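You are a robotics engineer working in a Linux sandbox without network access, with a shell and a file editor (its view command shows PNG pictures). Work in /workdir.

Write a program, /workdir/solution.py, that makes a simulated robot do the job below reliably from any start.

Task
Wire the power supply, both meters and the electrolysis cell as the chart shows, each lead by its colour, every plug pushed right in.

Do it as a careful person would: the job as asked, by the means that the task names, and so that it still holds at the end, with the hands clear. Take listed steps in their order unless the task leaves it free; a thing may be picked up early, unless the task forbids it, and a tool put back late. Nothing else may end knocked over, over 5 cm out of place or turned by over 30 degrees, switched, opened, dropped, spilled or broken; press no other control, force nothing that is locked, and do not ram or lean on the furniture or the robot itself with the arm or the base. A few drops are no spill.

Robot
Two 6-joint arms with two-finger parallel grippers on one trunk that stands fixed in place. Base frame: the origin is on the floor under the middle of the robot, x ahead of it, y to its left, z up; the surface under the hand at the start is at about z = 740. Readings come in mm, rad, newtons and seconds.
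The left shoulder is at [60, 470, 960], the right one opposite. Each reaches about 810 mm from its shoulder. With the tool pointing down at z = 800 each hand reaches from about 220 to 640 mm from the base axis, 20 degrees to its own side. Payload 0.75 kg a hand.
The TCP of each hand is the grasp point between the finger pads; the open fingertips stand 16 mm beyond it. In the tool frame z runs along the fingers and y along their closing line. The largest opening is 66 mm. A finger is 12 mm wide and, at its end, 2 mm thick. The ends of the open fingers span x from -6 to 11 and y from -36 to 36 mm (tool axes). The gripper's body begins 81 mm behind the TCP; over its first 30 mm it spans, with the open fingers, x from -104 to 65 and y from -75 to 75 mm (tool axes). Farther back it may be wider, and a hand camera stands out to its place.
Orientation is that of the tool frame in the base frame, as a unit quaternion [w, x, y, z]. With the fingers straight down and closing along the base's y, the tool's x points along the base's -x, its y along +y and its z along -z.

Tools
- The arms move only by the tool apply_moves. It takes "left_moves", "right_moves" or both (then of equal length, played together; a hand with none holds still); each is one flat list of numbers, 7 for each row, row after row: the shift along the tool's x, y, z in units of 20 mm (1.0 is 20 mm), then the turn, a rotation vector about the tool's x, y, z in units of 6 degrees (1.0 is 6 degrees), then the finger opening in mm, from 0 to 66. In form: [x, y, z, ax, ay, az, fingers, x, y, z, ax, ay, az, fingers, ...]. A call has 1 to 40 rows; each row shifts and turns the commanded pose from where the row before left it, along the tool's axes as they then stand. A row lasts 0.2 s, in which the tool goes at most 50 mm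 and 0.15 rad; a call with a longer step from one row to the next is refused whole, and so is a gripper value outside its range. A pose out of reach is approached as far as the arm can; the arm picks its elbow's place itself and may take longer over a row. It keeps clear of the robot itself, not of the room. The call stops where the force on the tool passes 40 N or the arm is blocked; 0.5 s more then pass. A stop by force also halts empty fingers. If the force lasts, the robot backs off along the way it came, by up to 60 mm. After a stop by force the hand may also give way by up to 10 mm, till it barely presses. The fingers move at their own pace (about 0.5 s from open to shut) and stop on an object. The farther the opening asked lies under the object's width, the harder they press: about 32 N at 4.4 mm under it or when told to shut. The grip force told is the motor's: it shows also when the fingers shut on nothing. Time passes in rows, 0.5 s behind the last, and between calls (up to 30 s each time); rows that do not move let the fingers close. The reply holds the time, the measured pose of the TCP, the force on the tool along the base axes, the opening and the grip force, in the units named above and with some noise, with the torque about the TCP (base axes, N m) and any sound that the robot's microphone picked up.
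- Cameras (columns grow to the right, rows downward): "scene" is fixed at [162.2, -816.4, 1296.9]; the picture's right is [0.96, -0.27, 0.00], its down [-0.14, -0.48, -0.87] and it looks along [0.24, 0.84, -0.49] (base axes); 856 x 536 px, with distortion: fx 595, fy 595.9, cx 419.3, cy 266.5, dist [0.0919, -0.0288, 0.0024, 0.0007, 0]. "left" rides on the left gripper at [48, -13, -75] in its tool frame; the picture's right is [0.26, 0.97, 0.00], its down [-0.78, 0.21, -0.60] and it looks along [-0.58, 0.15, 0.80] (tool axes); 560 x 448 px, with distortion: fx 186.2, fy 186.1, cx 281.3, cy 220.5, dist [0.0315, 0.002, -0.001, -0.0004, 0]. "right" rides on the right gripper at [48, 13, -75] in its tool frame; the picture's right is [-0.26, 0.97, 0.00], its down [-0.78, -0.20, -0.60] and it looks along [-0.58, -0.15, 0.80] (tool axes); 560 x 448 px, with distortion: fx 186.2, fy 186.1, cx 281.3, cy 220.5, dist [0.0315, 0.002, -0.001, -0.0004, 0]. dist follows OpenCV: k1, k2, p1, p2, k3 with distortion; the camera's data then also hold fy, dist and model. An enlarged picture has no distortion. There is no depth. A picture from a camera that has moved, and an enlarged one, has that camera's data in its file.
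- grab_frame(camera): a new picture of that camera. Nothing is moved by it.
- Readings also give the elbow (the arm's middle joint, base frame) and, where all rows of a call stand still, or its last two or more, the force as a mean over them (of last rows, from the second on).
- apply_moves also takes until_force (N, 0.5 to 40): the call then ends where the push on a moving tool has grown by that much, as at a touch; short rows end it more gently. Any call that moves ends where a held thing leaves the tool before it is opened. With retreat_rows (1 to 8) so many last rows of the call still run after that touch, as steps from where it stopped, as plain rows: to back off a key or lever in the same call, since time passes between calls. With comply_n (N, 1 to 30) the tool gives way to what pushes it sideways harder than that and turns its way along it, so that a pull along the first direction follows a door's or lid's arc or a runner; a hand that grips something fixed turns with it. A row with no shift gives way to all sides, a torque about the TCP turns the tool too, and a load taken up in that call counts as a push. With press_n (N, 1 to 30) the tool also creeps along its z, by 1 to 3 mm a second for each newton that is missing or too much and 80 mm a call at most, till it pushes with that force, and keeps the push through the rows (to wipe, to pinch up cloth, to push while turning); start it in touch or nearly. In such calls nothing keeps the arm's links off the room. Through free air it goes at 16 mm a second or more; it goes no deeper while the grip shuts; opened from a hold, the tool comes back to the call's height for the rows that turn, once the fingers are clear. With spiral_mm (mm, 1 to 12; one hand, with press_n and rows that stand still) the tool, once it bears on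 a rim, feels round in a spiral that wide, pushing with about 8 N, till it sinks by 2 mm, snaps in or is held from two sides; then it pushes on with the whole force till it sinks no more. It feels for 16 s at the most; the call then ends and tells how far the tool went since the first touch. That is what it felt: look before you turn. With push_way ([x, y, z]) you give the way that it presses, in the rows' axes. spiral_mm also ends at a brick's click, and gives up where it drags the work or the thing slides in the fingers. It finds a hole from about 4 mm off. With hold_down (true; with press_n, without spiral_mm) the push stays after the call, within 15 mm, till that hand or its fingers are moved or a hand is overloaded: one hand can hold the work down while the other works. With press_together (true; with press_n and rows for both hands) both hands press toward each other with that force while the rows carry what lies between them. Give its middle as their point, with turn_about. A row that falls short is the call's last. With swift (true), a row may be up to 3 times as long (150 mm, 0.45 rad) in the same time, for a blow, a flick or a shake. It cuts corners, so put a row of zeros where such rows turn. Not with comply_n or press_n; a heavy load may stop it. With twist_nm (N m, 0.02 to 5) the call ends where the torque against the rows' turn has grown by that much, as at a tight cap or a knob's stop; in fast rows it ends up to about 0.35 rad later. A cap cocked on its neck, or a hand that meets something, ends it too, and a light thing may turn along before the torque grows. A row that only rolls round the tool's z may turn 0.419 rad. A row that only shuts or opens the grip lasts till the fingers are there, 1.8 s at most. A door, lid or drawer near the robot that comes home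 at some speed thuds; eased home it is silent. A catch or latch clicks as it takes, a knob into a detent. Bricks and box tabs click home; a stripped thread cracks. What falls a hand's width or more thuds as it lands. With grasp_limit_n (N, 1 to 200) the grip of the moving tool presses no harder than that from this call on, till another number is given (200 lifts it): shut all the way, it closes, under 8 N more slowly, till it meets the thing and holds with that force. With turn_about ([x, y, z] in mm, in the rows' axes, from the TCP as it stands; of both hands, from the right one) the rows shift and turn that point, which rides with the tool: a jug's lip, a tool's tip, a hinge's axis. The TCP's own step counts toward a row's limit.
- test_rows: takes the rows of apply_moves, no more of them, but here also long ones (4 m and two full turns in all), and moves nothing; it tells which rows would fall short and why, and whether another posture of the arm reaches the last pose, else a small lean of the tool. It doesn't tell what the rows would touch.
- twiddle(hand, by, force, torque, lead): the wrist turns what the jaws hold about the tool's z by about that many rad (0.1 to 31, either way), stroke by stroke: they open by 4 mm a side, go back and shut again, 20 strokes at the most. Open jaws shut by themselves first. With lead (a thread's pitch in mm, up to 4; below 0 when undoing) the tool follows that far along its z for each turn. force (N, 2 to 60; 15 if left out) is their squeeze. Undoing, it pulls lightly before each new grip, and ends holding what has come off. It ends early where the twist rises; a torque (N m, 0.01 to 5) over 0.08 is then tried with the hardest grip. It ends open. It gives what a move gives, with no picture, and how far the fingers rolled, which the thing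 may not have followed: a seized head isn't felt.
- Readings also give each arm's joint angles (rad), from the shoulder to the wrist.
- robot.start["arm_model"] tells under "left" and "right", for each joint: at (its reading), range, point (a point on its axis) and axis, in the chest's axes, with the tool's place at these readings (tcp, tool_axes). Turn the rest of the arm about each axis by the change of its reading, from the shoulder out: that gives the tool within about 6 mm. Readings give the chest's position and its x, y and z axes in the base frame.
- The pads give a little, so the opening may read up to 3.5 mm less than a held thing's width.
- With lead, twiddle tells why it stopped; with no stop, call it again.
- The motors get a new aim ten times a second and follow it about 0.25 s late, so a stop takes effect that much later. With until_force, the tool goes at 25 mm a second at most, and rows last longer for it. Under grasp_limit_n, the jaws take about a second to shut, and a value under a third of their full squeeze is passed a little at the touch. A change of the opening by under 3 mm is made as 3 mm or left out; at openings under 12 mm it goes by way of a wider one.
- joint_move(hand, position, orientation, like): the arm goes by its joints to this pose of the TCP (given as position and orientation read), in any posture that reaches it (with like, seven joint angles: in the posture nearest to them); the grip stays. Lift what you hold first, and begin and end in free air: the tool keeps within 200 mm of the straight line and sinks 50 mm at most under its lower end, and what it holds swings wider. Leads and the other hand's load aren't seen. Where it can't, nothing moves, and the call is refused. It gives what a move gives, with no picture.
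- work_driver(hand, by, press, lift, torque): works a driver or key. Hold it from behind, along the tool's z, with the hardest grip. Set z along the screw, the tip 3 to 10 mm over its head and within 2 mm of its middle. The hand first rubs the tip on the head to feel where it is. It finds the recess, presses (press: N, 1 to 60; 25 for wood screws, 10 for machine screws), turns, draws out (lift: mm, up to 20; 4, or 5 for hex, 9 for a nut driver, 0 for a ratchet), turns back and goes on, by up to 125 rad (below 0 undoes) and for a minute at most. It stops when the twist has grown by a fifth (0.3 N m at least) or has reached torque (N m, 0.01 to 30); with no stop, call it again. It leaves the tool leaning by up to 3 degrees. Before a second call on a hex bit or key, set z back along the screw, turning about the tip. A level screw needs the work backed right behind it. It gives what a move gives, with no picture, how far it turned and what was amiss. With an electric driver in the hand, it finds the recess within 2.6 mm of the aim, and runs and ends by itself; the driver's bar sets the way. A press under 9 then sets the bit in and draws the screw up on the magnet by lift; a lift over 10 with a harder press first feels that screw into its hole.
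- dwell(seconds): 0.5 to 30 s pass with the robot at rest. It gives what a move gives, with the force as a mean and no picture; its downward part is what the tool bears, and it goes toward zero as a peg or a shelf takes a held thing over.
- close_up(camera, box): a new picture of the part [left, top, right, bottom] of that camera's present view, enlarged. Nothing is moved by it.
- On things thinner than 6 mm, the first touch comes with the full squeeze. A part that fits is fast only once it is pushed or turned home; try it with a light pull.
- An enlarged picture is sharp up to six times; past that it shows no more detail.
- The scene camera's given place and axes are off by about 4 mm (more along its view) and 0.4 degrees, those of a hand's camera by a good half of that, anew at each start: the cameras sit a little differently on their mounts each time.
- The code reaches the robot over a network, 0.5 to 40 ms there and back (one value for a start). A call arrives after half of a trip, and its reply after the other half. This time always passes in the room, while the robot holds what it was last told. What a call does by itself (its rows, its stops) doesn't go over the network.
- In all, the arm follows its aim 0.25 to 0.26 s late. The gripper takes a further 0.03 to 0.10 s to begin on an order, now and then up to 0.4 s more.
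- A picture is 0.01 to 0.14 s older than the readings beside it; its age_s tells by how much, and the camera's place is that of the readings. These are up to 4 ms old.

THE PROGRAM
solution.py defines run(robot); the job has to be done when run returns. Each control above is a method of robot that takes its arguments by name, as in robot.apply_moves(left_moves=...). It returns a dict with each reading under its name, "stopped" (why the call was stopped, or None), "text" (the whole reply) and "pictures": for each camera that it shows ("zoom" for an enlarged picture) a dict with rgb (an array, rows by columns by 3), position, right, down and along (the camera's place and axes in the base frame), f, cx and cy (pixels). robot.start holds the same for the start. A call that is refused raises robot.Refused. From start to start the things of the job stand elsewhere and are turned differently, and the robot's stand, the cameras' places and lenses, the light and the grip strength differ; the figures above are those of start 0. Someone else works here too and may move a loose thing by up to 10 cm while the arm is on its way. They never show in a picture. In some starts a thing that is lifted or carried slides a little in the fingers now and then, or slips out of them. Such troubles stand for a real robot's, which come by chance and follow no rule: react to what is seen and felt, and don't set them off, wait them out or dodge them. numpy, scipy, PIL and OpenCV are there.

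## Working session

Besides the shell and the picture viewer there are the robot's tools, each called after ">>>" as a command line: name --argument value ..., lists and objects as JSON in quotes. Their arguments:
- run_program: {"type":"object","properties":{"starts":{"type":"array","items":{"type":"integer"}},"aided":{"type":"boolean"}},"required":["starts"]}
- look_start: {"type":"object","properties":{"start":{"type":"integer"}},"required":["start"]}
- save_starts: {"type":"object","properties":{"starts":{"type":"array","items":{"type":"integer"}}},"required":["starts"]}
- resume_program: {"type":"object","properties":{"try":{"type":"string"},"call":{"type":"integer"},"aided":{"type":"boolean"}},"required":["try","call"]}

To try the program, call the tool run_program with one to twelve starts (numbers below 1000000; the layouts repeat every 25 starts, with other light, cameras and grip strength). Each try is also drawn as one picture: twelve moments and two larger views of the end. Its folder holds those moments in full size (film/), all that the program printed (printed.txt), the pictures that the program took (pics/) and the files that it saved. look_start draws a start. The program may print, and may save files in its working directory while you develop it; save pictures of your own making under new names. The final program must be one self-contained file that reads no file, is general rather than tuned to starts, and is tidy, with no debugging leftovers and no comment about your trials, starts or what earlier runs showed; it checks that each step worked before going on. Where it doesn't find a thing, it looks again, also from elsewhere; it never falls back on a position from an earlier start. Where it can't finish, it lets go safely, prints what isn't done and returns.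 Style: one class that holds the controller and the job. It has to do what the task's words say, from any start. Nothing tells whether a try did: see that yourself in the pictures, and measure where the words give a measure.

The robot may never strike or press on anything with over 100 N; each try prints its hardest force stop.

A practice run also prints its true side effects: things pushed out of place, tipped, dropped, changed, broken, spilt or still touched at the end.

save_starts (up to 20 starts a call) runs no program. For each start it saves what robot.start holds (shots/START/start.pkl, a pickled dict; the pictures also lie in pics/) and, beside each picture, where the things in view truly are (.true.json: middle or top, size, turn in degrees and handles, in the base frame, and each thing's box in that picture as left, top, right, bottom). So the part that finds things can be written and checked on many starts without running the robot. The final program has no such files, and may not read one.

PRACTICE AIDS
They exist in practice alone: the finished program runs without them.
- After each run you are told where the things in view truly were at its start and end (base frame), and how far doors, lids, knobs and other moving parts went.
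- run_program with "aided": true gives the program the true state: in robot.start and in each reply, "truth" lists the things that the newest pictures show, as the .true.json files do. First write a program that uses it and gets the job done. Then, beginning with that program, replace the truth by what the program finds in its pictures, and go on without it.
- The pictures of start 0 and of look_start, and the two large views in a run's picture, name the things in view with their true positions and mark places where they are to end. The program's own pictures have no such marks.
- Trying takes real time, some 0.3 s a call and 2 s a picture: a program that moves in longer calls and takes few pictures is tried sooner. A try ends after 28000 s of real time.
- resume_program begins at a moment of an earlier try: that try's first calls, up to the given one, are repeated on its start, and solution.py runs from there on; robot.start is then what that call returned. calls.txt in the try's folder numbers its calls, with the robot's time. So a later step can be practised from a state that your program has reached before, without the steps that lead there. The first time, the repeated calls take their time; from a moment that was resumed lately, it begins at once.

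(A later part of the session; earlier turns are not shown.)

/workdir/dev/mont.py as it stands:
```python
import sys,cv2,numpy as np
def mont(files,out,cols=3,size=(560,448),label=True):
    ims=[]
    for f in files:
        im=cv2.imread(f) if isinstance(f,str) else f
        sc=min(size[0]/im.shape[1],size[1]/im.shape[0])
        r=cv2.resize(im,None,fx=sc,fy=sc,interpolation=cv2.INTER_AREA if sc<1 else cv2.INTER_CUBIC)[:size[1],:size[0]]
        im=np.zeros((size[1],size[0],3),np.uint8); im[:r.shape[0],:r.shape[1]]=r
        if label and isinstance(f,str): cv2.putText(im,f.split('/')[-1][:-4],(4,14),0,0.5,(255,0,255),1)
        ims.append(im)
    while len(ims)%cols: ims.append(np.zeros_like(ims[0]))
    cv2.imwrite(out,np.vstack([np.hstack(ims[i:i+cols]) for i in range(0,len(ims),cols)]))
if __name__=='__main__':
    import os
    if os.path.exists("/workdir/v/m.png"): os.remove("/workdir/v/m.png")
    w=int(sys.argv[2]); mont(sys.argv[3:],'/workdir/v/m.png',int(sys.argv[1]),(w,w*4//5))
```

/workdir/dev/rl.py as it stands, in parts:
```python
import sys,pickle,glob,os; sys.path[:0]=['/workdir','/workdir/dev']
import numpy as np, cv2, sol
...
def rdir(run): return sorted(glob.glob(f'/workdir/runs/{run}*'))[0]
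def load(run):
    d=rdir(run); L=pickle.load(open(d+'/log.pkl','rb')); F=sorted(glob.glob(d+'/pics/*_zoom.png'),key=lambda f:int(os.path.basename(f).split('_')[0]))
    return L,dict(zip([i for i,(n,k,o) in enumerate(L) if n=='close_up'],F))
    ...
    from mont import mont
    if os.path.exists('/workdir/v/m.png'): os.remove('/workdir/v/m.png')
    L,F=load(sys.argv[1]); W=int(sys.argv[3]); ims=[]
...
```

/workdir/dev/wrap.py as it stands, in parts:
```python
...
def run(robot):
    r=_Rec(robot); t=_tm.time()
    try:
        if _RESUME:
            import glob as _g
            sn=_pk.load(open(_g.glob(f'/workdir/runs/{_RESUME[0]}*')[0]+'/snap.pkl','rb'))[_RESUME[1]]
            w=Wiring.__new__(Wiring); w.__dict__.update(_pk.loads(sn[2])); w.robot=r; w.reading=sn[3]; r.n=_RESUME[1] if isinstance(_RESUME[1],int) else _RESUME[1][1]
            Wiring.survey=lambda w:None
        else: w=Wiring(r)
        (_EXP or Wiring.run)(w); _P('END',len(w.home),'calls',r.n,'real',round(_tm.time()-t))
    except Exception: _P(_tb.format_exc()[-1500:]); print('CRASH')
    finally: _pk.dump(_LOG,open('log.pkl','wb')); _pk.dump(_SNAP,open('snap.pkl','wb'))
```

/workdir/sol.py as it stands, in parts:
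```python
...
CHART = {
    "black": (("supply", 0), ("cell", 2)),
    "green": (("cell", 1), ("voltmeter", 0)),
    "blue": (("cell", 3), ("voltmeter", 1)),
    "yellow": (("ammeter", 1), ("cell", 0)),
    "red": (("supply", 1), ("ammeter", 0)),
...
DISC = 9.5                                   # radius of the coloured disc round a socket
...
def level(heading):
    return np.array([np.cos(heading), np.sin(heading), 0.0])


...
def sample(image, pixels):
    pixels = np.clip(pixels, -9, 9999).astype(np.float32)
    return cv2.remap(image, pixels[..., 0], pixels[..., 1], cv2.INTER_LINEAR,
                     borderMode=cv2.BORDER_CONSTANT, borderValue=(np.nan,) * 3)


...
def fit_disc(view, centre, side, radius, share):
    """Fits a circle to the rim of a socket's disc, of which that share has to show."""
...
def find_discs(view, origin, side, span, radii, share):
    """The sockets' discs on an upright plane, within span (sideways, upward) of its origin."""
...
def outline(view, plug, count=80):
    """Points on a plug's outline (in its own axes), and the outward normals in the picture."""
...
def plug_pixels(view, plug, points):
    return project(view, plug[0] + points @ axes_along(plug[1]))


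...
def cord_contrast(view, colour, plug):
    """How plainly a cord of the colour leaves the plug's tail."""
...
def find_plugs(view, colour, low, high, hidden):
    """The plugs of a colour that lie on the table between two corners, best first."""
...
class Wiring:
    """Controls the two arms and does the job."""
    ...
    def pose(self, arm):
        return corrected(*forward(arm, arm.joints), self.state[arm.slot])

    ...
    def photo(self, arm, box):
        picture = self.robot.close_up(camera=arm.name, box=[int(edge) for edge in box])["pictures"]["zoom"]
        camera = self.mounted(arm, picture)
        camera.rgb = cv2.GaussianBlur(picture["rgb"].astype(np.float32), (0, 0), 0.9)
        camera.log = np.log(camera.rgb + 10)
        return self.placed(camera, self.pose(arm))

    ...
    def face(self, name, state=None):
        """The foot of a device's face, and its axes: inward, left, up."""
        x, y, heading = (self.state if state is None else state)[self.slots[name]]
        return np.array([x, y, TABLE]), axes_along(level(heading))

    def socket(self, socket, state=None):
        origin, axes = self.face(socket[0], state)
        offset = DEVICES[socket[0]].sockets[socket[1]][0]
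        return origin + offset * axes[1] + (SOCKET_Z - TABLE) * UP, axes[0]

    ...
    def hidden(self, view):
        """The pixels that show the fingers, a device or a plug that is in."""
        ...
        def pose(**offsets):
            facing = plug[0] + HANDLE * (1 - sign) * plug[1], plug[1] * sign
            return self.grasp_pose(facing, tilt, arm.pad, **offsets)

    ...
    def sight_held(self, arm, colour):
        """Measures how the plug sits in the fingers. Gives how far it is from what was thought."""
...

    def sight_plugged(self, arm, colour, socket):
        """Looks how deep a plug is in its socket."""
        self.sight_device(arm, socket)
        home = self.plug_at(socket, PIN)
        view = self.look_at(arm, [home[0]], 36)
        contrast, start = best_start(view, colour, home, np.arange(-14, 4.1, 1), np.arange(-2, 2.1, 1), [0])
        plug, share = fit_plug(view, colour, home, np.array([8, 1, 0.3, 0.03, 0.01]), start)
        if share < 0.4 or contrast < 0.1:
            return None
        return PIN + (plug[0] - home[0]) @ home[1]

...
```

View /workdir/runs/018_start0/film.png

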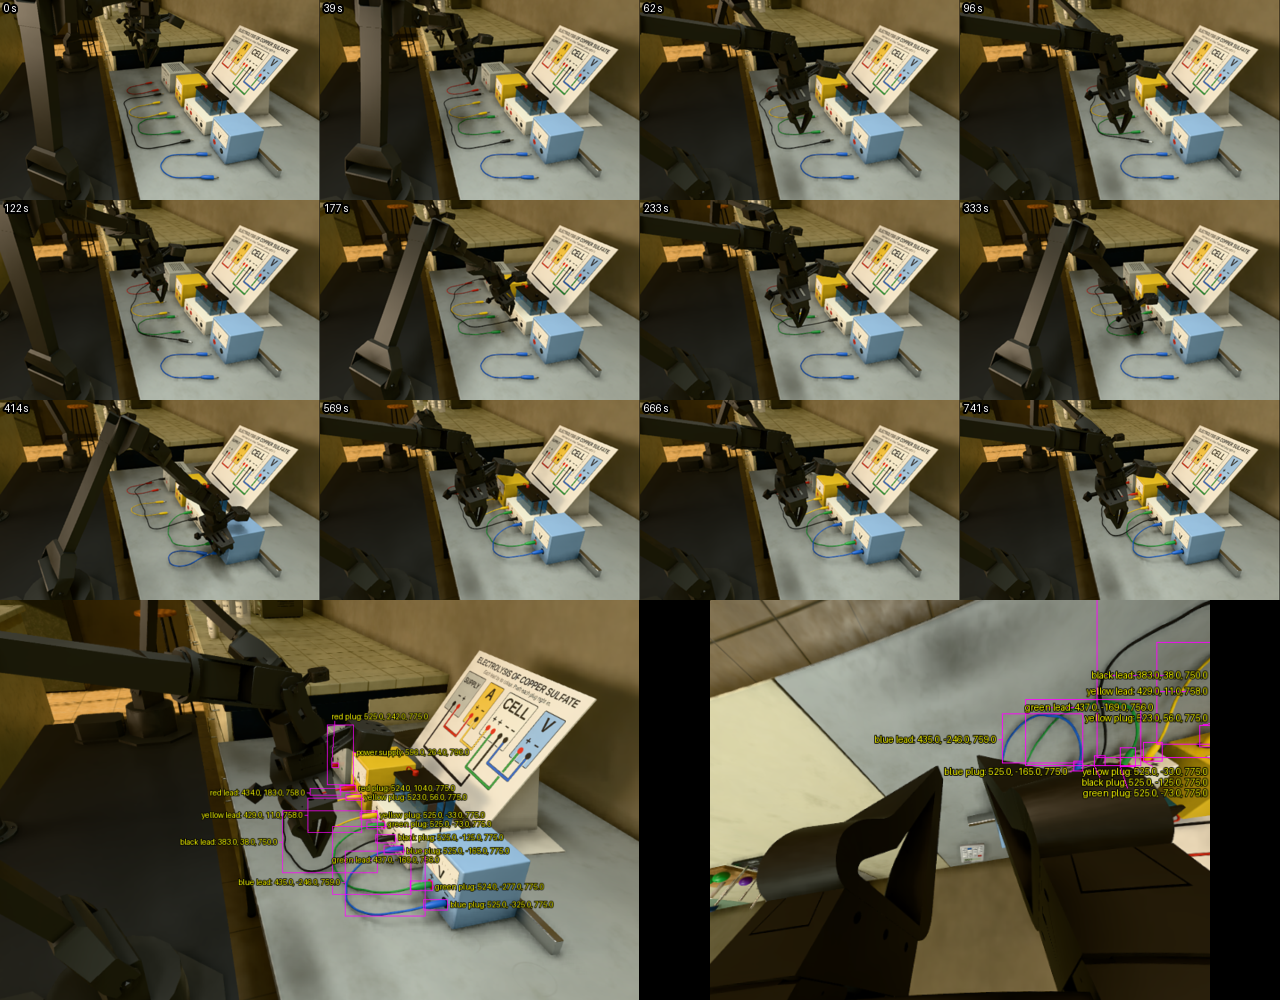

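```bash
cd /workdir && cat > dev/rl2.py <<'E'
# montage over runs: rl2.py COLS W run:call,call ...
import sys; sys.path[:0]=['/workdir/dev']
from rl import *
from mont import mont
ims=[]
for a in sys.argv[3:]:
    run,cs=a.split(':'); L,F=load(run)
    for c in cs.split(','):
        c=max(k for k in F if k<=int(c)); im=cv2.imread(F[c]); im=(255*(im/255.)**0.7).astype(np.uint8); cv2.putText(im,f'{run[-2:]}:{c}',(4,28),0,1,(255,0,255),2); ims.append(im)
W=int(sys.argv[2]); mont(ims,'/workdir/v/m.png',int(sys.argv[1]),(W,W*4//5))
E
sed -i "s|def rdir(run): return .*|def rdir(run):\n    a,*b=run.split('s'); return sorted(glob.glob(f'/workdir/runs/{a}_start'+(b[0] if b else '*')))[0]|" dev/rl.py
python3 dev/rl2.py 4 400 018s0:112,161,650,176,188,143 018s14:104,656,675,716,409,497
```

```text
(no output)
```

View /workdir/v/m.png

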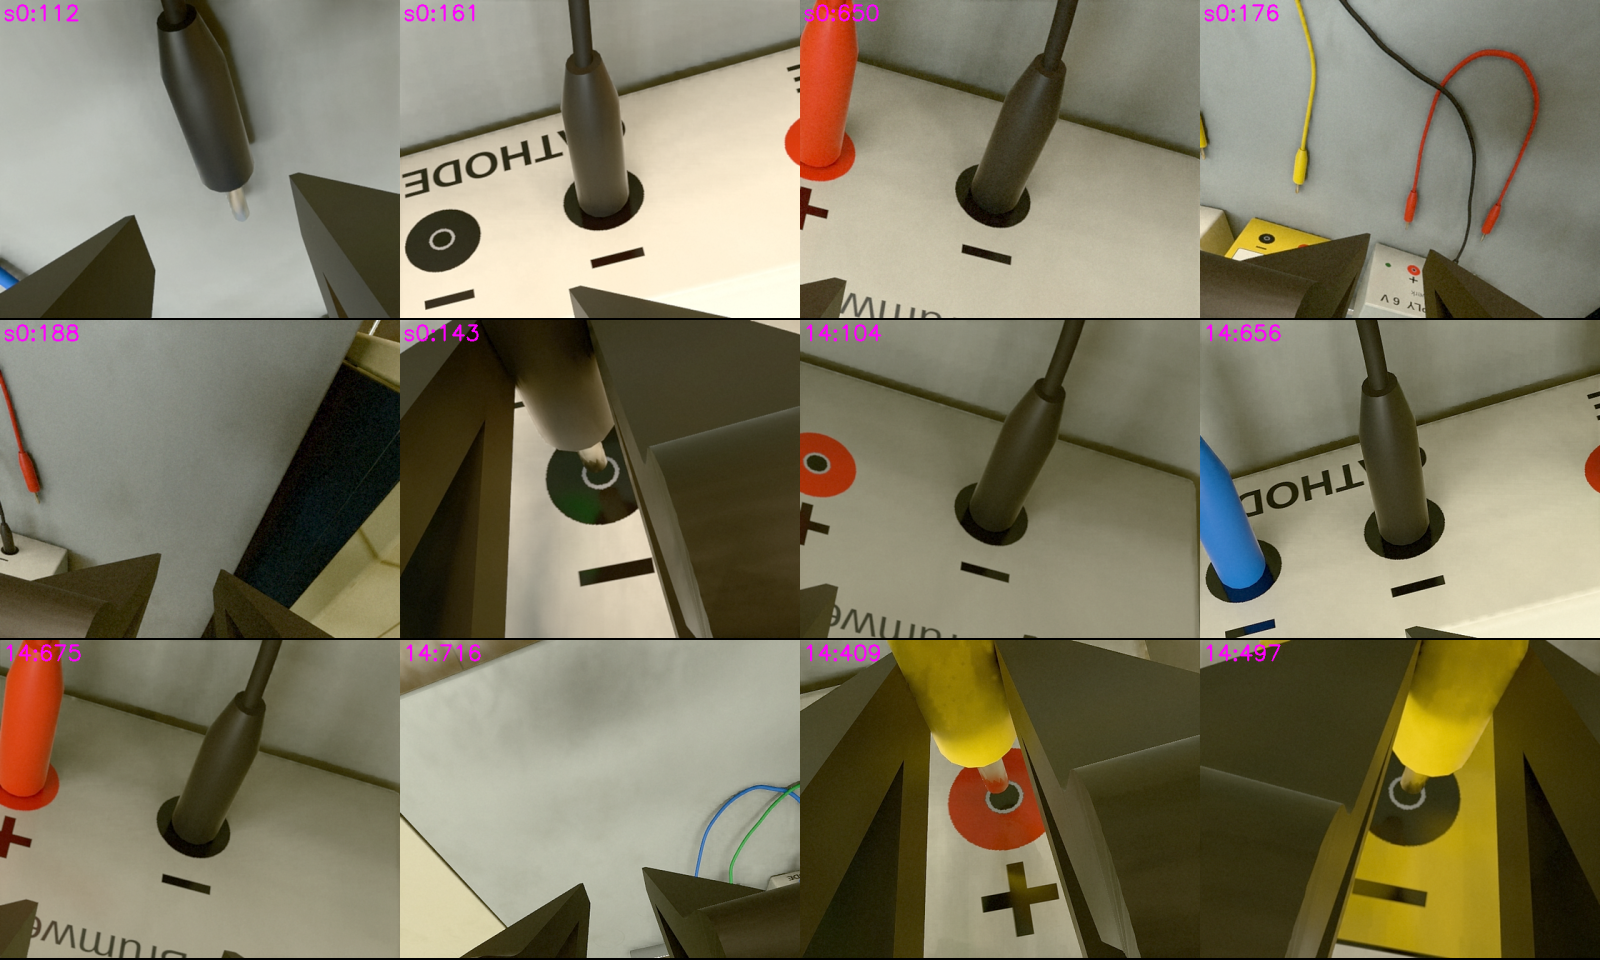

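```bash
cd /workdir && grep -E "^\[(10[89]|11[0-9]|12[0-9]|13[0-9]) " runs/018_start14/log.txt | cut -c1-170 | head -14; grep -E "^\[(40[5-9]|41[0-9]|42[0-2]) " runs/018_start14/log.txt | cut -c1-190
cat > dev/hv.py <<'E'
# replay of logged photos: for call,kind,args,w,arm,view,truth in photos(run,kinds)
import sys; sys.path[:0]=['/workdir/dev']
from rl import *
class One:
    def __init__(s,pic): s.pic=pic
    def close_up(s,**k): return {'pictures':{'zoom':s.pic}}
def photos(run,kinds,only=None):
    L,F=load(run); S=pickle.load(open(rdir(run)+'/snap.pkl','rb'))
    for c,(an,fr,blob,rd) in S.items():
        if not isinstance(c,int) or not fr or fr[0][0] not in kinds or c not in F or (only and c not in only): continue
        w=Wiring.__new__(Wiring); w.__dict__.update(pickle.loads(blob)); w.reading=rd
        pic=dict(L[c][2]['pictures']['zoom']); pic['rgb']=cv2.imread(F[c])[...,::-1]; w.robot=One(pic)
        arm=[a for a in w.arms if a.name==an][0]
        yield c,fr[0][0],fr[0][1],w,arm,w.photo(arm,[0]*4),L[c][2].get('truth') or []
def tplugs(T,colour): return [(np.array(t['centre'],float),level(np.radians(t['yaw']+90)),t['tilt']-90) for t in T if t['name']==colour+' plug']
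def runs(*pre): return [os.path.basename(d).replace('_start','s') for p in pre for d in sorted(glob.glob(f'/workdir/runs/{p}_*'))]
E
cat > dev/t9.py <<'E'
import sys; sys.path[:0]=['/workdir/dev']
from hv import *
import sol
rec=[]; of=sol.fit_plug; ob=sol.best_start
def bs(*a,**k): r=ob(*a,**k); rec.append([r[0]]); return r
def fp(view,colour,*a,**k): r=of(view,colour,*a,**k); rec[-1]+=[r[1],cord_contrast(view,colour,r[0]),r[0]]; return r
sol.best_start=bs; sol.fit_plug=fp
for run in sys.argv[2:]:
  for c,kind,a,w,arm,view,T in photos(run,('take','overview')):
    hid=w.hidden(view)
    for col in sys.argv[1].split(','):
        if kind=='take' and a['colour']!=col: continue
        lo,hi=(a['plug'][0]-50,a['plug'][0]+50) if kind=='take' else (np.array([a['x']-130,a['y']-170]),np.array([a['x']+130,a['y']+170]))
        rec.clear(); found=find_plugs(view,col,lo,hi,hid); tp=[t for t in tplugs(T,col) if t[0][2]<752 and np.all(t[0][:2]>lo[:2]+20) and np.all(t[0][:2]<hi[:2]-20)]
        o=''
        for t in tp:
            r=[r for r in rec if np.linalg.norm(r[3][0]-t[0])<14 and r[3][1]@t[1]>0.9]; ok=any(np.linalg.norm(p[0]-t[0])<14 and p[1]@t[1]>0.9 for p in found)
            o+=(' ok' if ok else ' MISS')+(str(np.round(max(r,key=lambda r:r[0]*r[1])[:3],2).tolist()) if r else '')
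        for p in found:
            if not any(np.linalg.norm(p[0]-t[0])<14 and p[1]@t[1]>0.9 for t in tplugs(T,col)): o+=' FALSE'+str(np.round([r for r in rec if r[3] is p][0][:3],2).tolist())+str(p[0][:2].round())
        if o: print(run,c,kind[:4],col,o)
E
python3 dev/t9.py black 018s0 018s14
```

```text
[109 128s] sight_sockets [('cel', 1, 1.0), ('cel', 2, 1.0), ('cel', 3, 1.0)] moved [1.1 0.4 0.1] hand [-2.  -0.5  0.3] now [ 532.3 -110.7   -0.1] true [ 532. -102.] 1
[117 138s] set_grip {'grasp_limit_n': 15} pad [ 429.4 -218.7  762.7] F [-0.3, -1.3, 2.3] w 0.0 25.1
[118 140s] set_grip {'grasp_limit_n': 200} pad [ 429.5 -218.6  762.8] F [0.8, 0.3, 2.0] w 0.0 25.3
[122 145s] search black [ 436.1 -215.6  745.5] h-13.9 p-0.2 true [441.0, -211.0, 746.0] h-13 p0
[124 148s] sight_sockets [('cel', 1, 1.0), ('cel', 2, 1.0), ('cel', 3, 1.0)] moved [-0.1 -0.  -0. ] hand [0.4 0.  0.2] now [ 532.2 -110.7   -0.1] true [ 532. -102.] 1
[135 161s] set_grip {'grasp_limit_n': 15} pad [ 429.2 -215.3  751.5] F [-1.6, -1.5, 3.0] w 10.9 12.6
[136 162s] set_grip {'grasp_limit_n': 200} pad [ 429.2 -215.1  751.6] F [-2.4, -1.3, 2.5] w 10.7 28.5
[137 164s] take right black tilt 25 width 10.7 grip 29.0
[138 164s] sight_held [ 410.5 -207.7  774.1] h-13.5 p-1.7 true [414.0, -199.0, 773.0] h-13 p0 change [-0.5  2.1  5.1] [-0.   1.7 -0.1]
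[405 440s] play tip [-12.2  -0.   -0.7] h-1.2 F [-6.8, -7.3, 1.7] w 10.7 true [498.0, -35.0, 774.0] h0 p0 true [ 536. -100.] 0
[406 441s] play tip [-10.9   0.4   0.3] h-1.1 F [-5.5, -6.2, 0.7] w 10.7 true [499.0, -35.0, 775.0] h0 p0 true [ 536. -100.] 0
[407 442s] play tip [-8.3 -0.2  0.3] h-1.2 F [-6.0, -6.7, 1.4] w 10.7 true [502.0, -35.0, 775.0] h0 p0 true [ 536. -100.] 0
[408 443s] play tip [-5.7  0.3  0.4] h-1.2 F [-7.2, -6.6, 1.2] w 10.7 true [505.0, -35.0, 775.0] h0 p0 true [ 536. -100.] 0
[409 443s] sight_sockets NONE [('cell', 0)] moved [0. 0. 0.] hand [0. 0. 0.] now [ 536.  -106.8   -1.1] true [ 536. -100.] 0
[410 444s] play tip [-4.   0.6 -0.1] h-1.2 F [-7.1, -7.4, 1.7] w 10.7 true [506.0, -35.0, 775.0] h0 p0 true [ 536. -100.] 0
[411 444s] play tip [-2.  -0.1 -0.2] h-1.2 F [-6.1, -6.7, 1.1] w 10.7 true [508.0, -35.0, 775.0] h0 p0 true [ 536. -100.] 0
[412 445s] play tip [ 0.4  0.2 -0.3] h-1.2 F [-6.9, -7.5, 1.6] w 10.7 true [511.0, -35.0, 775.0] h0 p0 true [ 536. -100.] 0
[413 446s] play tip [1.  0.6 0. ] h-1.2 F [-7.0, -6.9, 2.2] w 10.7 true [511.0, -35.0, 775.0] h0 p0 true [ 536. -100.] 0
[414 446s] play tip [1.4 0.8 0. ] h-1.2 F [-7.9, -6.4, 1.2] w 10.7 true [512.0, -34.0, 775.0] h0 p0 true [ 536. -100.] 0
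[415 447s] play tip [ 1.7  1.  -0.1] h-1.4 F [-12.0, -10.4, 3.1] w 10.7 true [512.0, -34.0, 775.0] h0 p0 true [ 536. -100.] 0
[416 448s] play tip [ 1.6  1.1 -0.2] h-1.4 F [-12.4, -10.8, 4.2] w 10.7 true [512.0, -34.0, 775.0] h0 p0 true [ 536. -100.] 0
[417 448s] sight_sockets [('cel', 0, 0.49)] moved [0.1 0.6 0.2] hand [-0.1 -0.4  0. ] now [ 536.2 -106.2   -0.9] true [ 536. -100.] 0
[418 450s] play tip [-9.7  0.6 -2.5] h-0.9 F [8.5, 9.4, -3.1] w 10.7 true [500.0, -33.0, 772.0] h0 p0 true [ 536. -100.] 0
[419 452s] play tip [-15.   -0.1  -0.6] h-1.0 F [-5.6, -7.7, 1.3] w 10.7 true [495.0, -34.0, 774.0] h0 p0 true [ 536. -100.] 0
[420 452s] sight_held [495.3 -39.5 774.9] h-1.0 p-0.1 true [495.0, -34.0, 774.0] h0 p0 change [-0.   0.2  0.2] [ 0.  -0.3  0. ]
[421 452s] sight_sockets [('cel', 0, 0.62)] moved [0.1 0.1 0.2] hand [-0.2  0.4 -0.2] now [ 536.2 -106.1   -0.7] true [ 536. -100.] 0
[422 453s] play tip [-12.9   0.1  -0.8] h-0.6 F [-6.2, -6.8, 1.4] w 10.7 true [497.0, -35.0, 774.0] h0 p0 true [ 536. -100.] 0
018s0 32 over black  ok[0.81, 0.71, 0.99]
018s0 37 take black  ok[0.72, 0.84, 0.52]
018s0 108 over black  ok[0.88, 0.95, 0.99]
018s0 112 take black  MISS[0.7, 0.24, 0.0]
018s0 114 over black  ok[0.86, 0.98, 0.99] FALSE[0.47, 0.54, 0.31][ 348. -148.]
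018s0 118 take black  ok[0.6, 0.52, 0.0]
018s0 176 over black  FALSE[0.43, 0.51, 0.98][345. 234.] FALSE[0.33, 0.54, 0.98][360. 254.]
018s0 188 over black  FALSE[0.15, 0.57, 0.11][503. 680.]
018s0 500 over black  FALSE[0.33, 0.55, 0.98][360. 269.]
018s14 29 over black  ok[0.55, 0.52, 0.98]
018s14 32 over black  ok[0.81, 0.71, 0.95]
018s14 37 take black  ok[0.82, 0.76, 0.6]
018s14 107 over black  ok[0.89, 0.98, 0.99] FALSE[0.45, 0.51, 0.58][ 342. -187.]
018s14 111 take black  ok[0.77, 0.51, 0.15]
018s14 122 over black  ok[0.89, 0.98, 0.99]
018s14 126 take black  ok[0.77, 0.52, 0.3]
018s14 698 over black  FALSE[0.22, 0.55, 0.27][ 407. -287.]
018s14 716 over black  FALSE[0.23, 0.54, 0.07][ 400. -282.]
018s14 776 over black  FALSE[0.21, 0.51, 0.18][ 408. -287.]
```

```bash
cd /workdir && cat > dev/ov.py <<'E'
# overlay of found plugs: ov.py COLS W run:call,call
import sys; sys.path[:0]=['/workdir/dev']
from hv import *
from mont import mont
def draw(im,view,plug,col):
    for p in plug_pixels(view,plug,outline(view,plug,90)[0]): cv2.circle(im,(int(p[0]*8),int(p[1]*8)),10,col,-1,cv2.LINE_AA,3)
ims=[]
for x in sys.argv[3:]:
    run,cs=x.split(':')
    for c,kind,a,w,arm,view,T in photos(run,('take','overview','sight_held','sight_plugged'),[int(c) for c in cs.split(',')]):
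        im=np.ascontiguousarray((255*(view.rgb[...,::-1]/255)**0.6).astype(np.uint8))
        if kind=='take':
            for p in find_plugs(view,a['colour'],a['plug'][0]-50,a['plug'][0]+50,w.hidden(view)): draw(im,view,p,(0,255,0))
        if kind=='sight_held':
            p,R=w.pose(arm); w.look_at=lambda *a:view; draw(im,view,(p+R@arm.held[0],R@arm.held[1]),(255,0,0)); w.sight_held(arm,a['colour']); draw(im,view,(p+R@arm.held[0],R@arm.held[1]),(0,255,0))
        cv2.putText(im,f'{run[3:]}:{c}',(4,28),0,1,(255,0,255),2); ims.append(im)
W=int(sys.argv[2]); mont(ims,'/workdir/v/m.png',int(sys.argv[1]),(W,W*4//5))
E
python3 dev/ov.py 4 400 018s0:37,112,118,49 018s14:111,126,138,141; grep -E "sight_held|set_grip.*15" runs/018_start0/log.txt | head -8 | cut -c1-170; python3 - <<'E'
import sys; sys.path[:0]=['/workdir/dev']
from rl import *
L,_=load('018s14')
for i in range(112,118): o=L[i][2]; print(i,o['right_position'],o['right_ft_force'],o['right_gripper_width'],[t['centre'] for t in o.get('truth') or [] if t['name']=='black plug'])
E
```

```text
[48 59s] set_grip {'grasp_limit_n': 15} pad [454.6 184.4 748.1] F [-4.5, 5.2, 8.2] w 10.8 14.5
[51 62s] sight_held [432.6 182.9 772.2] h1.0 p-0.8 true [431.0, 177.0, 773.0] h0 p0 change [ 0.4 -0.1  2.8] [-0.1  0.5 -0.1]
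[56 68s] sight_held [481.4 292.4 774.5] h-0.8 p-0.2 true [479.0, 286.0, 775.0] h-1 p1 change [-0.3 -0.3  0.4] [ 0.2 -0.3  0.6]
[95 105s] set_grip {'grasp_limit_n': 15} pad [507.2 303.9 775. ] F [-5.5, 1.3, 2.4] w 10.8 15.1
[129 148s] set_grip {'grasp_limit_n': 15} pad [ 445.7 -207.   746.7] F [-4.1, -2.5, 11.6] w 11.0 15.0
[132 151s] sight_held [ 424.7 -194.2  770.4] h-33.1 p-0.9 true [422.0, -196.0, 771.0] h-33 p0 change [-0.3 -0.8  2.2] [0.1 0.5 0.3]
[137 157s] sight_held [ 493.  -127.   773.3] h2.9 p-0.2 true [490.0, -129.0, 774.0] h3 p0 change [-0.2  0.6  1. ] [-0.  -0.3 -0.1]
[207 278s] set_grip {'grasp_limit_n': 15} pad [453.7 -42.4 747.2] F [-2.2, -1.9, 6.3] w 10.8 14.1
112 [430.6, -217.7, 768.3] [-4.2, -2.4, 4.1] 4.2 [[522.0, 278.0, 775.0], [440.0, -214.0, 746.0]]
113 [431.1, -218.0, 767.8] [-2.9, -3.3, 2.0] 18.2 [[522.0, 278.0, 775.0], [440.0, -216.0, 746.0]]
114 [432.9, -216.1, 767.5] [1.2, 1.4, 4.3] 18.2 [[522.0, 278.0, 775.0], [440.0, -215.0, 746.0]]
115 [432.9, -216.2, 767.0] [0.6, 0.8, 8.9] 18.2 [[522.0, 278.0, 775.0], [440.0, -215.0, 746.0]]
116 [432.3, -218.2, 766.4] [2.3, 0.5, 3.9] 18.5 [[522.0, 278.0, 775.0], [440.0, -217.0, 746.0]]
117 [430.9, -216.8, 768.1] [-0.3, -1.3, 2.3] 0.0 [[522.0, 278.0, 775.0], [441.0, -210.0, 746.0]]
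```

View /workdir/v/m.png

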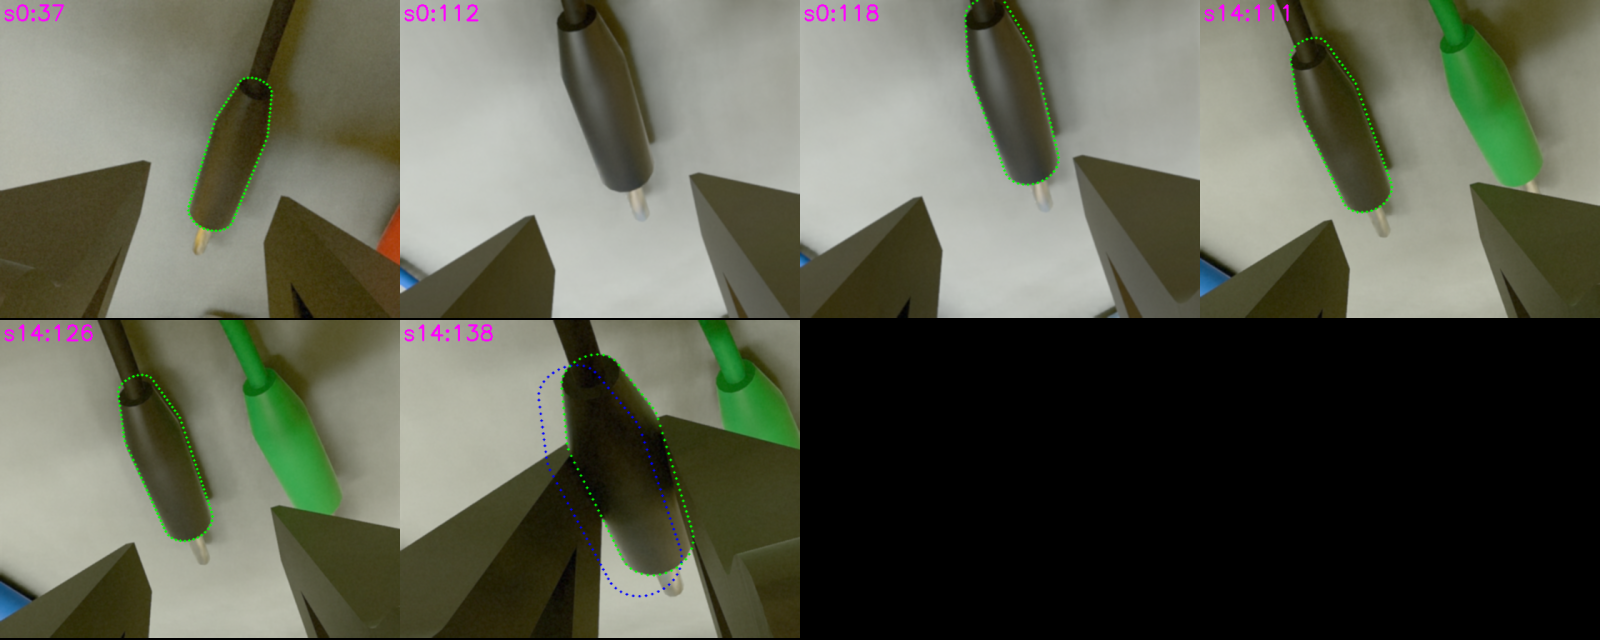

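```bash
cd /workdir && python3 dev/t9.py red,green,blue,yellow 018s0 018s14 > /tmp/o.txt; grep -E "MISS|FALSE" /tmp/o.txt | cut -c1-140; python3 - <<'E'
import re,numpy as np
for k in('take','over'):
    v=np.array([eval(m) for l in open('/tmp/o.txt') if k in l for m in re.findall(r'ok(\[.*?\])',l)]); print(k,len(v),np.percentile(v,[0,10,50],axis=0).round(2).tolist())
E
grep -hE "sight_held.*change" runs/018*/log.txt | awk '{print $1,$(NF-9),$(NF-8),$(NF-7),$(NF-6),$(NF-5),$(NF-4),$(NF-3),$(NF-2),$(NF-1),$NF}' | sed 's/.*change//' | paste - - - | cut -c1-150 | head -16
```

```text
018s0 29 over yellow  FALSE[0.54, 0.66, 0.82][448. 328.] FALSE[0.45, 0.64, 0.78][458. 228.] FALSE[0.19, 0.56, 0.0][517. 226.]
018s0 32 over blue  FALSE[0.5, 0.51, 0.0][357. -20.]
018s0 108 over blue  ok[0.61, 0.92, 0.9] FALSE[0.33, 0.65, 0.02][ 450. -388.]
018s0 114 over blue  ok[0.6, 0.94, 0.9] FALSE[0.34, 0.69, 0.02][ 449. -389.]
018s0 163 over blue  MISS
018s0 176 over yellow  ok[0.9, 0.91, 1.0] FALSE[0.5, 0.59, 0.74][458. 231.] FALSE[0.49, 0.55, 0.71][446. 331.]
018s0 180 over yellow  FALSE[0.49, 0.52, 0.63][456. 232.] FALSE[0.48, 0.52, 0.63][445. 330.]
018s0 182 over yellow  ok[0.89, 0.9, 1.0] FALSE[0.49, 0.51, 0.75][445. 329.] FALSE[0.49, 0.54, 0.21][444. 230.]
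018s0 184 over yellow  FALSE[0.51, 0.57, 0.17][437. 330.] FALSE[0.43, 0.54, 0.16][448. 231.]
018s0 188 over red  FALSE[0.17, 0.56, 0.05][408. 593.]
018s0 188 over blue  FALSE[0.27, 0.62, 0.01][504. 595.]
018s0 188 over yellow  FALSE[0.32, 0.57, 0.25][439. 328.]
018s0 244 over blue  MISS
018s0 348 over green  FALSE[0.44, 0.71, 0.03][ 454. -265.]
018s0 450 over yellow  ok[0.91, 0.88, 1.0] FALSE[0.47, 0.64, 0.73][460. 232.]
018s0 500 over yellow  FALSE[0.49, 0.65, 0.71][450. 331.] FALSE[0.49, 0.54, 0.21][447. 228.] FALSE[0.21, 0.51, 0.5][317. 243.]
018s0 572 over yellow  FALSE[0.52, 0.54, 0.7][456. 228.]
018s14 29 over yellow  FALSE[0.5, 0.57, 0.8][456. 231.] FALSE[0.53, 0.51, 0.7][438. 329.]
018s14 171 over blue  MISS
018s14 220 over blue  MISS
018s14 220 over yellow  FALSE[0.77, 0.7, 0.24][456. -16.]
018s14 323 over blue  MISS[0.45, 0.42, 0.0]
018s14 467 over yellow  ok[0.88, 0.85, 0.99] FALSE[0.44, 0.52, 0.71][466. 230.]
018s14 596 over yellow  FALSE[0.5, 0.51, 0.83][460. 225.]
018s14 695 over red  FALSE[0.18, 0.69, 0.16][383. 581.]
018s14 726 over green  FALSE[0.35, 0.61, 0.25][ 530. -255.]
018s14 735 over red  FALSE[0.36, 0.54, 0.98][535. 214.]
018s14 735 over yellow  FALSE[0.2, 0.59, 0.11][415. 248.]
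018s14 737 over red  FALSE[0.15, 0.51, 0.13][418. 580.]
018s14 751 over yellow  FALSE[0.2, 0.54, 0.32][388. 223.]
018s14 753 over red  FALSE[0.16, 0.51, 0.13][321. 583.]
018s14 763 over yellow  FALSE[0.21, 0.51, 0.01][416. 248.]
018s14 765 over yellow  FALSE[0.23, 0.54, 0.02][410. 250.]
018s14 791 over red  FALSE[0.16, 0.56, 0.12][305. 583.] FALSE[0.15, 0.62, 0.06][353. 581.]
take 16 [[0.52, 0.54, 0.0], [0.83, 0.91, 0.08], [0.91, 0.95, 0.31]]
over 76 [[0.59, 0.54, 0.21], [0.61, 0.84, 0.9], [0.84, 0.9, 0.99]]
 [ 0.4 -0.1 2.8] [-0.1 0.5 -0.1]	 [-0.3 -0.3 0.4] [ 0.2 -0.3 0.6]	 [-0.3 -0.8 2.2] [0.1 0.5 0.3]
 [-0.2 0.6 1. ] [-0. -0.3 -0.1]	 [0.9 0.1 2.2] [0. 0.8 0.1]	 [-0.2 -0.3 0.4] [ 0. -0.4 0.1]
 [ 0.3 -0.1 2. ] [0.1 0.4 0.1]	 [-0.3 0. 0.5] [ 0. -0.5 0. ]	 [1.4 0.1 1.2] [0. 0.3 0.1]
 [-0.3 0.3 -0.1] [-0.1 -0. -0.2]	 [ 0.7 -0.6 2.4] [0.2 0.2 0.4]	 [-0.2 0.3 0.8] [ 0. -0.3 0. ]
 [ 5.1 1.4 -0.1] [-0.2 -0.5 -0.3]	 [-0.2 -1.3 5.7] [0.5 2. 1. ]	 [-0.2 -0.2 1.3] [ 0.2 -0.1 0.3]
 [0.5 0.1 3.3] [-0.1 0.9 -0.2]	 [-0.7 0.2 0.9] [ 0.1 -0.5 0.2]	 [ 0.7 -0.5 2.5] [0.2 1. 0.7]
 [-0.4 0.3 0.5] [-0. -0.2 -0.1]	 [ 1.9 -0.4 2.9] [-0.2 0.6 -0.4]	 [-0.5 0.5 0.7] [ 0. -0.1 0.1]
 [-1.3 0.2 0. ] [-0.2 -0.4 -0.4]	 [-0.3 -0.4 0.2] [ 0.1 -0. 0.2]	 [-0.5 2.1 5.1] [-0. 1.7 -0.1]
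 [-0.6 0.1 1.1] [-0. -0.6 -0.1]	 [ 3.2 -0. 3.9] [0.1 0.7 0.1]	 [-0.7 -0.2 0.9] [ 0. -0.6 0. ]
 [ 0.9 -0.2 4.7] [0.1 1.3 0.1]	 [-0.9 0.3 0.7] [ 0.1 -1.4 0.2]	 [ 2.9 -0.2 4.1] [-0.1 1.2 -0.3]
 [-0.1 0.2 0.7] [ 0. -0.2 0.1]	 [0. 0. 0.] [0. 0. 0.]	 [-0.5 0. 4.8] [0.1 1.1 0.1]
 [-0.1 0.1 1.5] [ 0. -0.7 0.1]	 [ 4.7 -0.5 2.9] [0.1 0.8 0.2]	 [0. 0.2 0.6] [ 0. -0.3 0. ]
 [-0. 0.2 0.2] [ 0. -0.3 0. ]	 [-0.5 -0.4 1.5] [-0. 1.7 -0.1]	 [ 0.1 0. -0.2] [0. 0.4 0. ]
 [-1.9 0.5 1.3] [0.1 0.7 0.2]	 [-0.6 0. 0.2] [0. 0. 0.1]	 [0.2 0.2 0.1] [ 0.1 -0.2 0.1]
 [ 0.1 -0.3 -0.7] [-0. -0.8 -0. ]	 [-0.2 0.2 0.2] [ 0. -0.1 0. ]	 [-0.8 0. 0.1] [ 0. -0.2 0. ]
 [-0.3 -0.5 0.3] [-0. -0.3 -0. ]		
```

```bash
cd /workdir && cat > dev/t10.py <<'E'
import sys; sys.path[:0]=['/workdir/dev']
from hv import *
np.set_printoptions(precision=2)
for run,cs in(('018s0',(143,478)),('018s14',(158,409,445,497))):
  for c,kind,a,w,arm,view,T in photos(run,('sight_sockets',),cs):
    so=a['sockets'][0]; mouth=w.socket(so)[0]; side=w.face(so[0])[1][1]
    print(run,c,a['reach'],[(d.centre-mouth,d.place-d.centre,round(d.share,2),bool(d.red)) for d in find_discs(view,mouth,side,(a['reach'],)*2,(8.8,DISC,10.2),0.2)],'|',[(d.centre-mouth,d.place-d.centre,round(d.share,2),bool(d.red)) for d in [fit_disc(view,mouth,side,DISC,0.2)] if d])
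E
python3 dev/t10.py; cat > dev/t11.py <<'E'
import sys; sys.path[:0]=['/workdir/dev']
from hv import *
np.set_printoptions(precision=2)
R={}
for run in sys.argv[1:]:
  for c,kind,a,w,arm,view,T in photos(run,('take','overview')):
    for col in ([a['colour']] if kind=='take' else CHART):
        lo,hi=(a['plug'][0]-50,a['plug'][0]+50) if kind=='take' else (np.array([a['x']-130,a['y']-170]),np.array([a['x']+130,a['y']+170]))
        if kind!='take' and c%3: continue
        for p in find_plugs(view,col,lo,hi,w.hidden(view)):
            if any(np.linalg.norm(p[0]-t[0])<14 for t in tplugs(T,col)):
                g=lambda ys:np.nanmedian(sample(view.log,plug_pixels(view,p,np.array(list(product(np.arange(-14,9,2.),ys,[0]))))[None])[0],0)
                R.setdefault((run,col),[]).append(g((-3,0,3))-g((-18,-14,14,18)))
for k in sorted(R,key=lambda k:k[::-1]): v=np.array(R[k]); print(k,len(v),v.mean(0),'sd',v.std(0))
E
python3 dev/t11.py 018s0 018s14
```

```text
018s0 143 3 [(array([ 0.08, -1.64,  1.19]), array([ 22.1 ,  -1.59, -11.2 ]), np.float64(0.42), False)] | [(array([ 0.  , -0.08,  0.33]), array([ 0.16, -0.01, -0.08]), np.float64(0.47), False)]
018s0 478 3 [(array([0.05, 0.81, 0.67]), array([15.78,  0.82, -7.71]), np.float64(0.4), False)] | [(array([0.01, 0.09, 0.12]), array([ 4.39,  0.2 , -2.16]), np.float64(0.49), False)]
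018s14 158 6 [(array([-0.  , -0.01,  0.12]), array([12.06, -1.44, -6.63]), np.float64(0.43), False)] | [(array([0.  , 0.09, 0.08]), array([10.72, -1.27, -5.89]), np.float64(0.42), False)]
018s14 409 3 [(array([-0.01, -0.61,  0.74]), array([ 9.66, -1.3 , -5.29]), np.float64(0.44), True)] | [(array([0.  , 0.04, 0.41]), array([ 1.84, -0.24, -1.01]), np.float64(0.57), True)]
018s14 445 3 [(array([-0.01, -1.04,  0.74]), array([12.4 , -1.45, -6.46]), np.float64(0.42), True)] | [(array([-0.01, -0.55,  0.49]), array([ 5.97, -0.67, -3.13]), np.float64(0.53), True)]
018s14 497 3 [(array([-0.15,  1.91,  1.85]), array([ 29.95,   6.36, -14.62]), np.float64(0.43), False)] | [(array([-0.07,  0.83,  1.09]), array([ 9.7 ,  1.97, -4.8 ]), np.float64(0.44), False)]
('018s0', 'black') 4 [-1.22 -1.29 -1.53] sd [0.19 0.14 0.05]
('018s14', 'black') 3 [-1.2  -1.28 -1.69] sd [0.11 0.08 0.04]
('018s0', 'blue') 9 [-1.29 -0.43  0.27] sd [0.15 0.07 0.09]
('018s14', 'blue') 2 [-1.69 -0.54  0.22] sd [0.18 0.07 0.08]
('018s0', 'green') 9 [-1.16  0.04 -0.75] sd [0.08 0.04 0.08]
('018s14', 'green') 4 [-1.24  0.01 -0.91] sd [0.09 0.05 0.16]
('018s0', 'red') 5 [ 0.4  -1.01 -1.81] sd [0.05 0.04 0.09]
('018s14', 'red') 4 [ 0.41 -1.01 -1.79] sd [0.08 0.08 0.12]
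('018s0', 'yellow') 7 [ 0.52  0.32 -1.92] sd [0.06 0.06 0.14]
('018s14', 'yellow') 3 [ 0.43  0.24 -1.83] sd [0.07 0.07 0.27]
```

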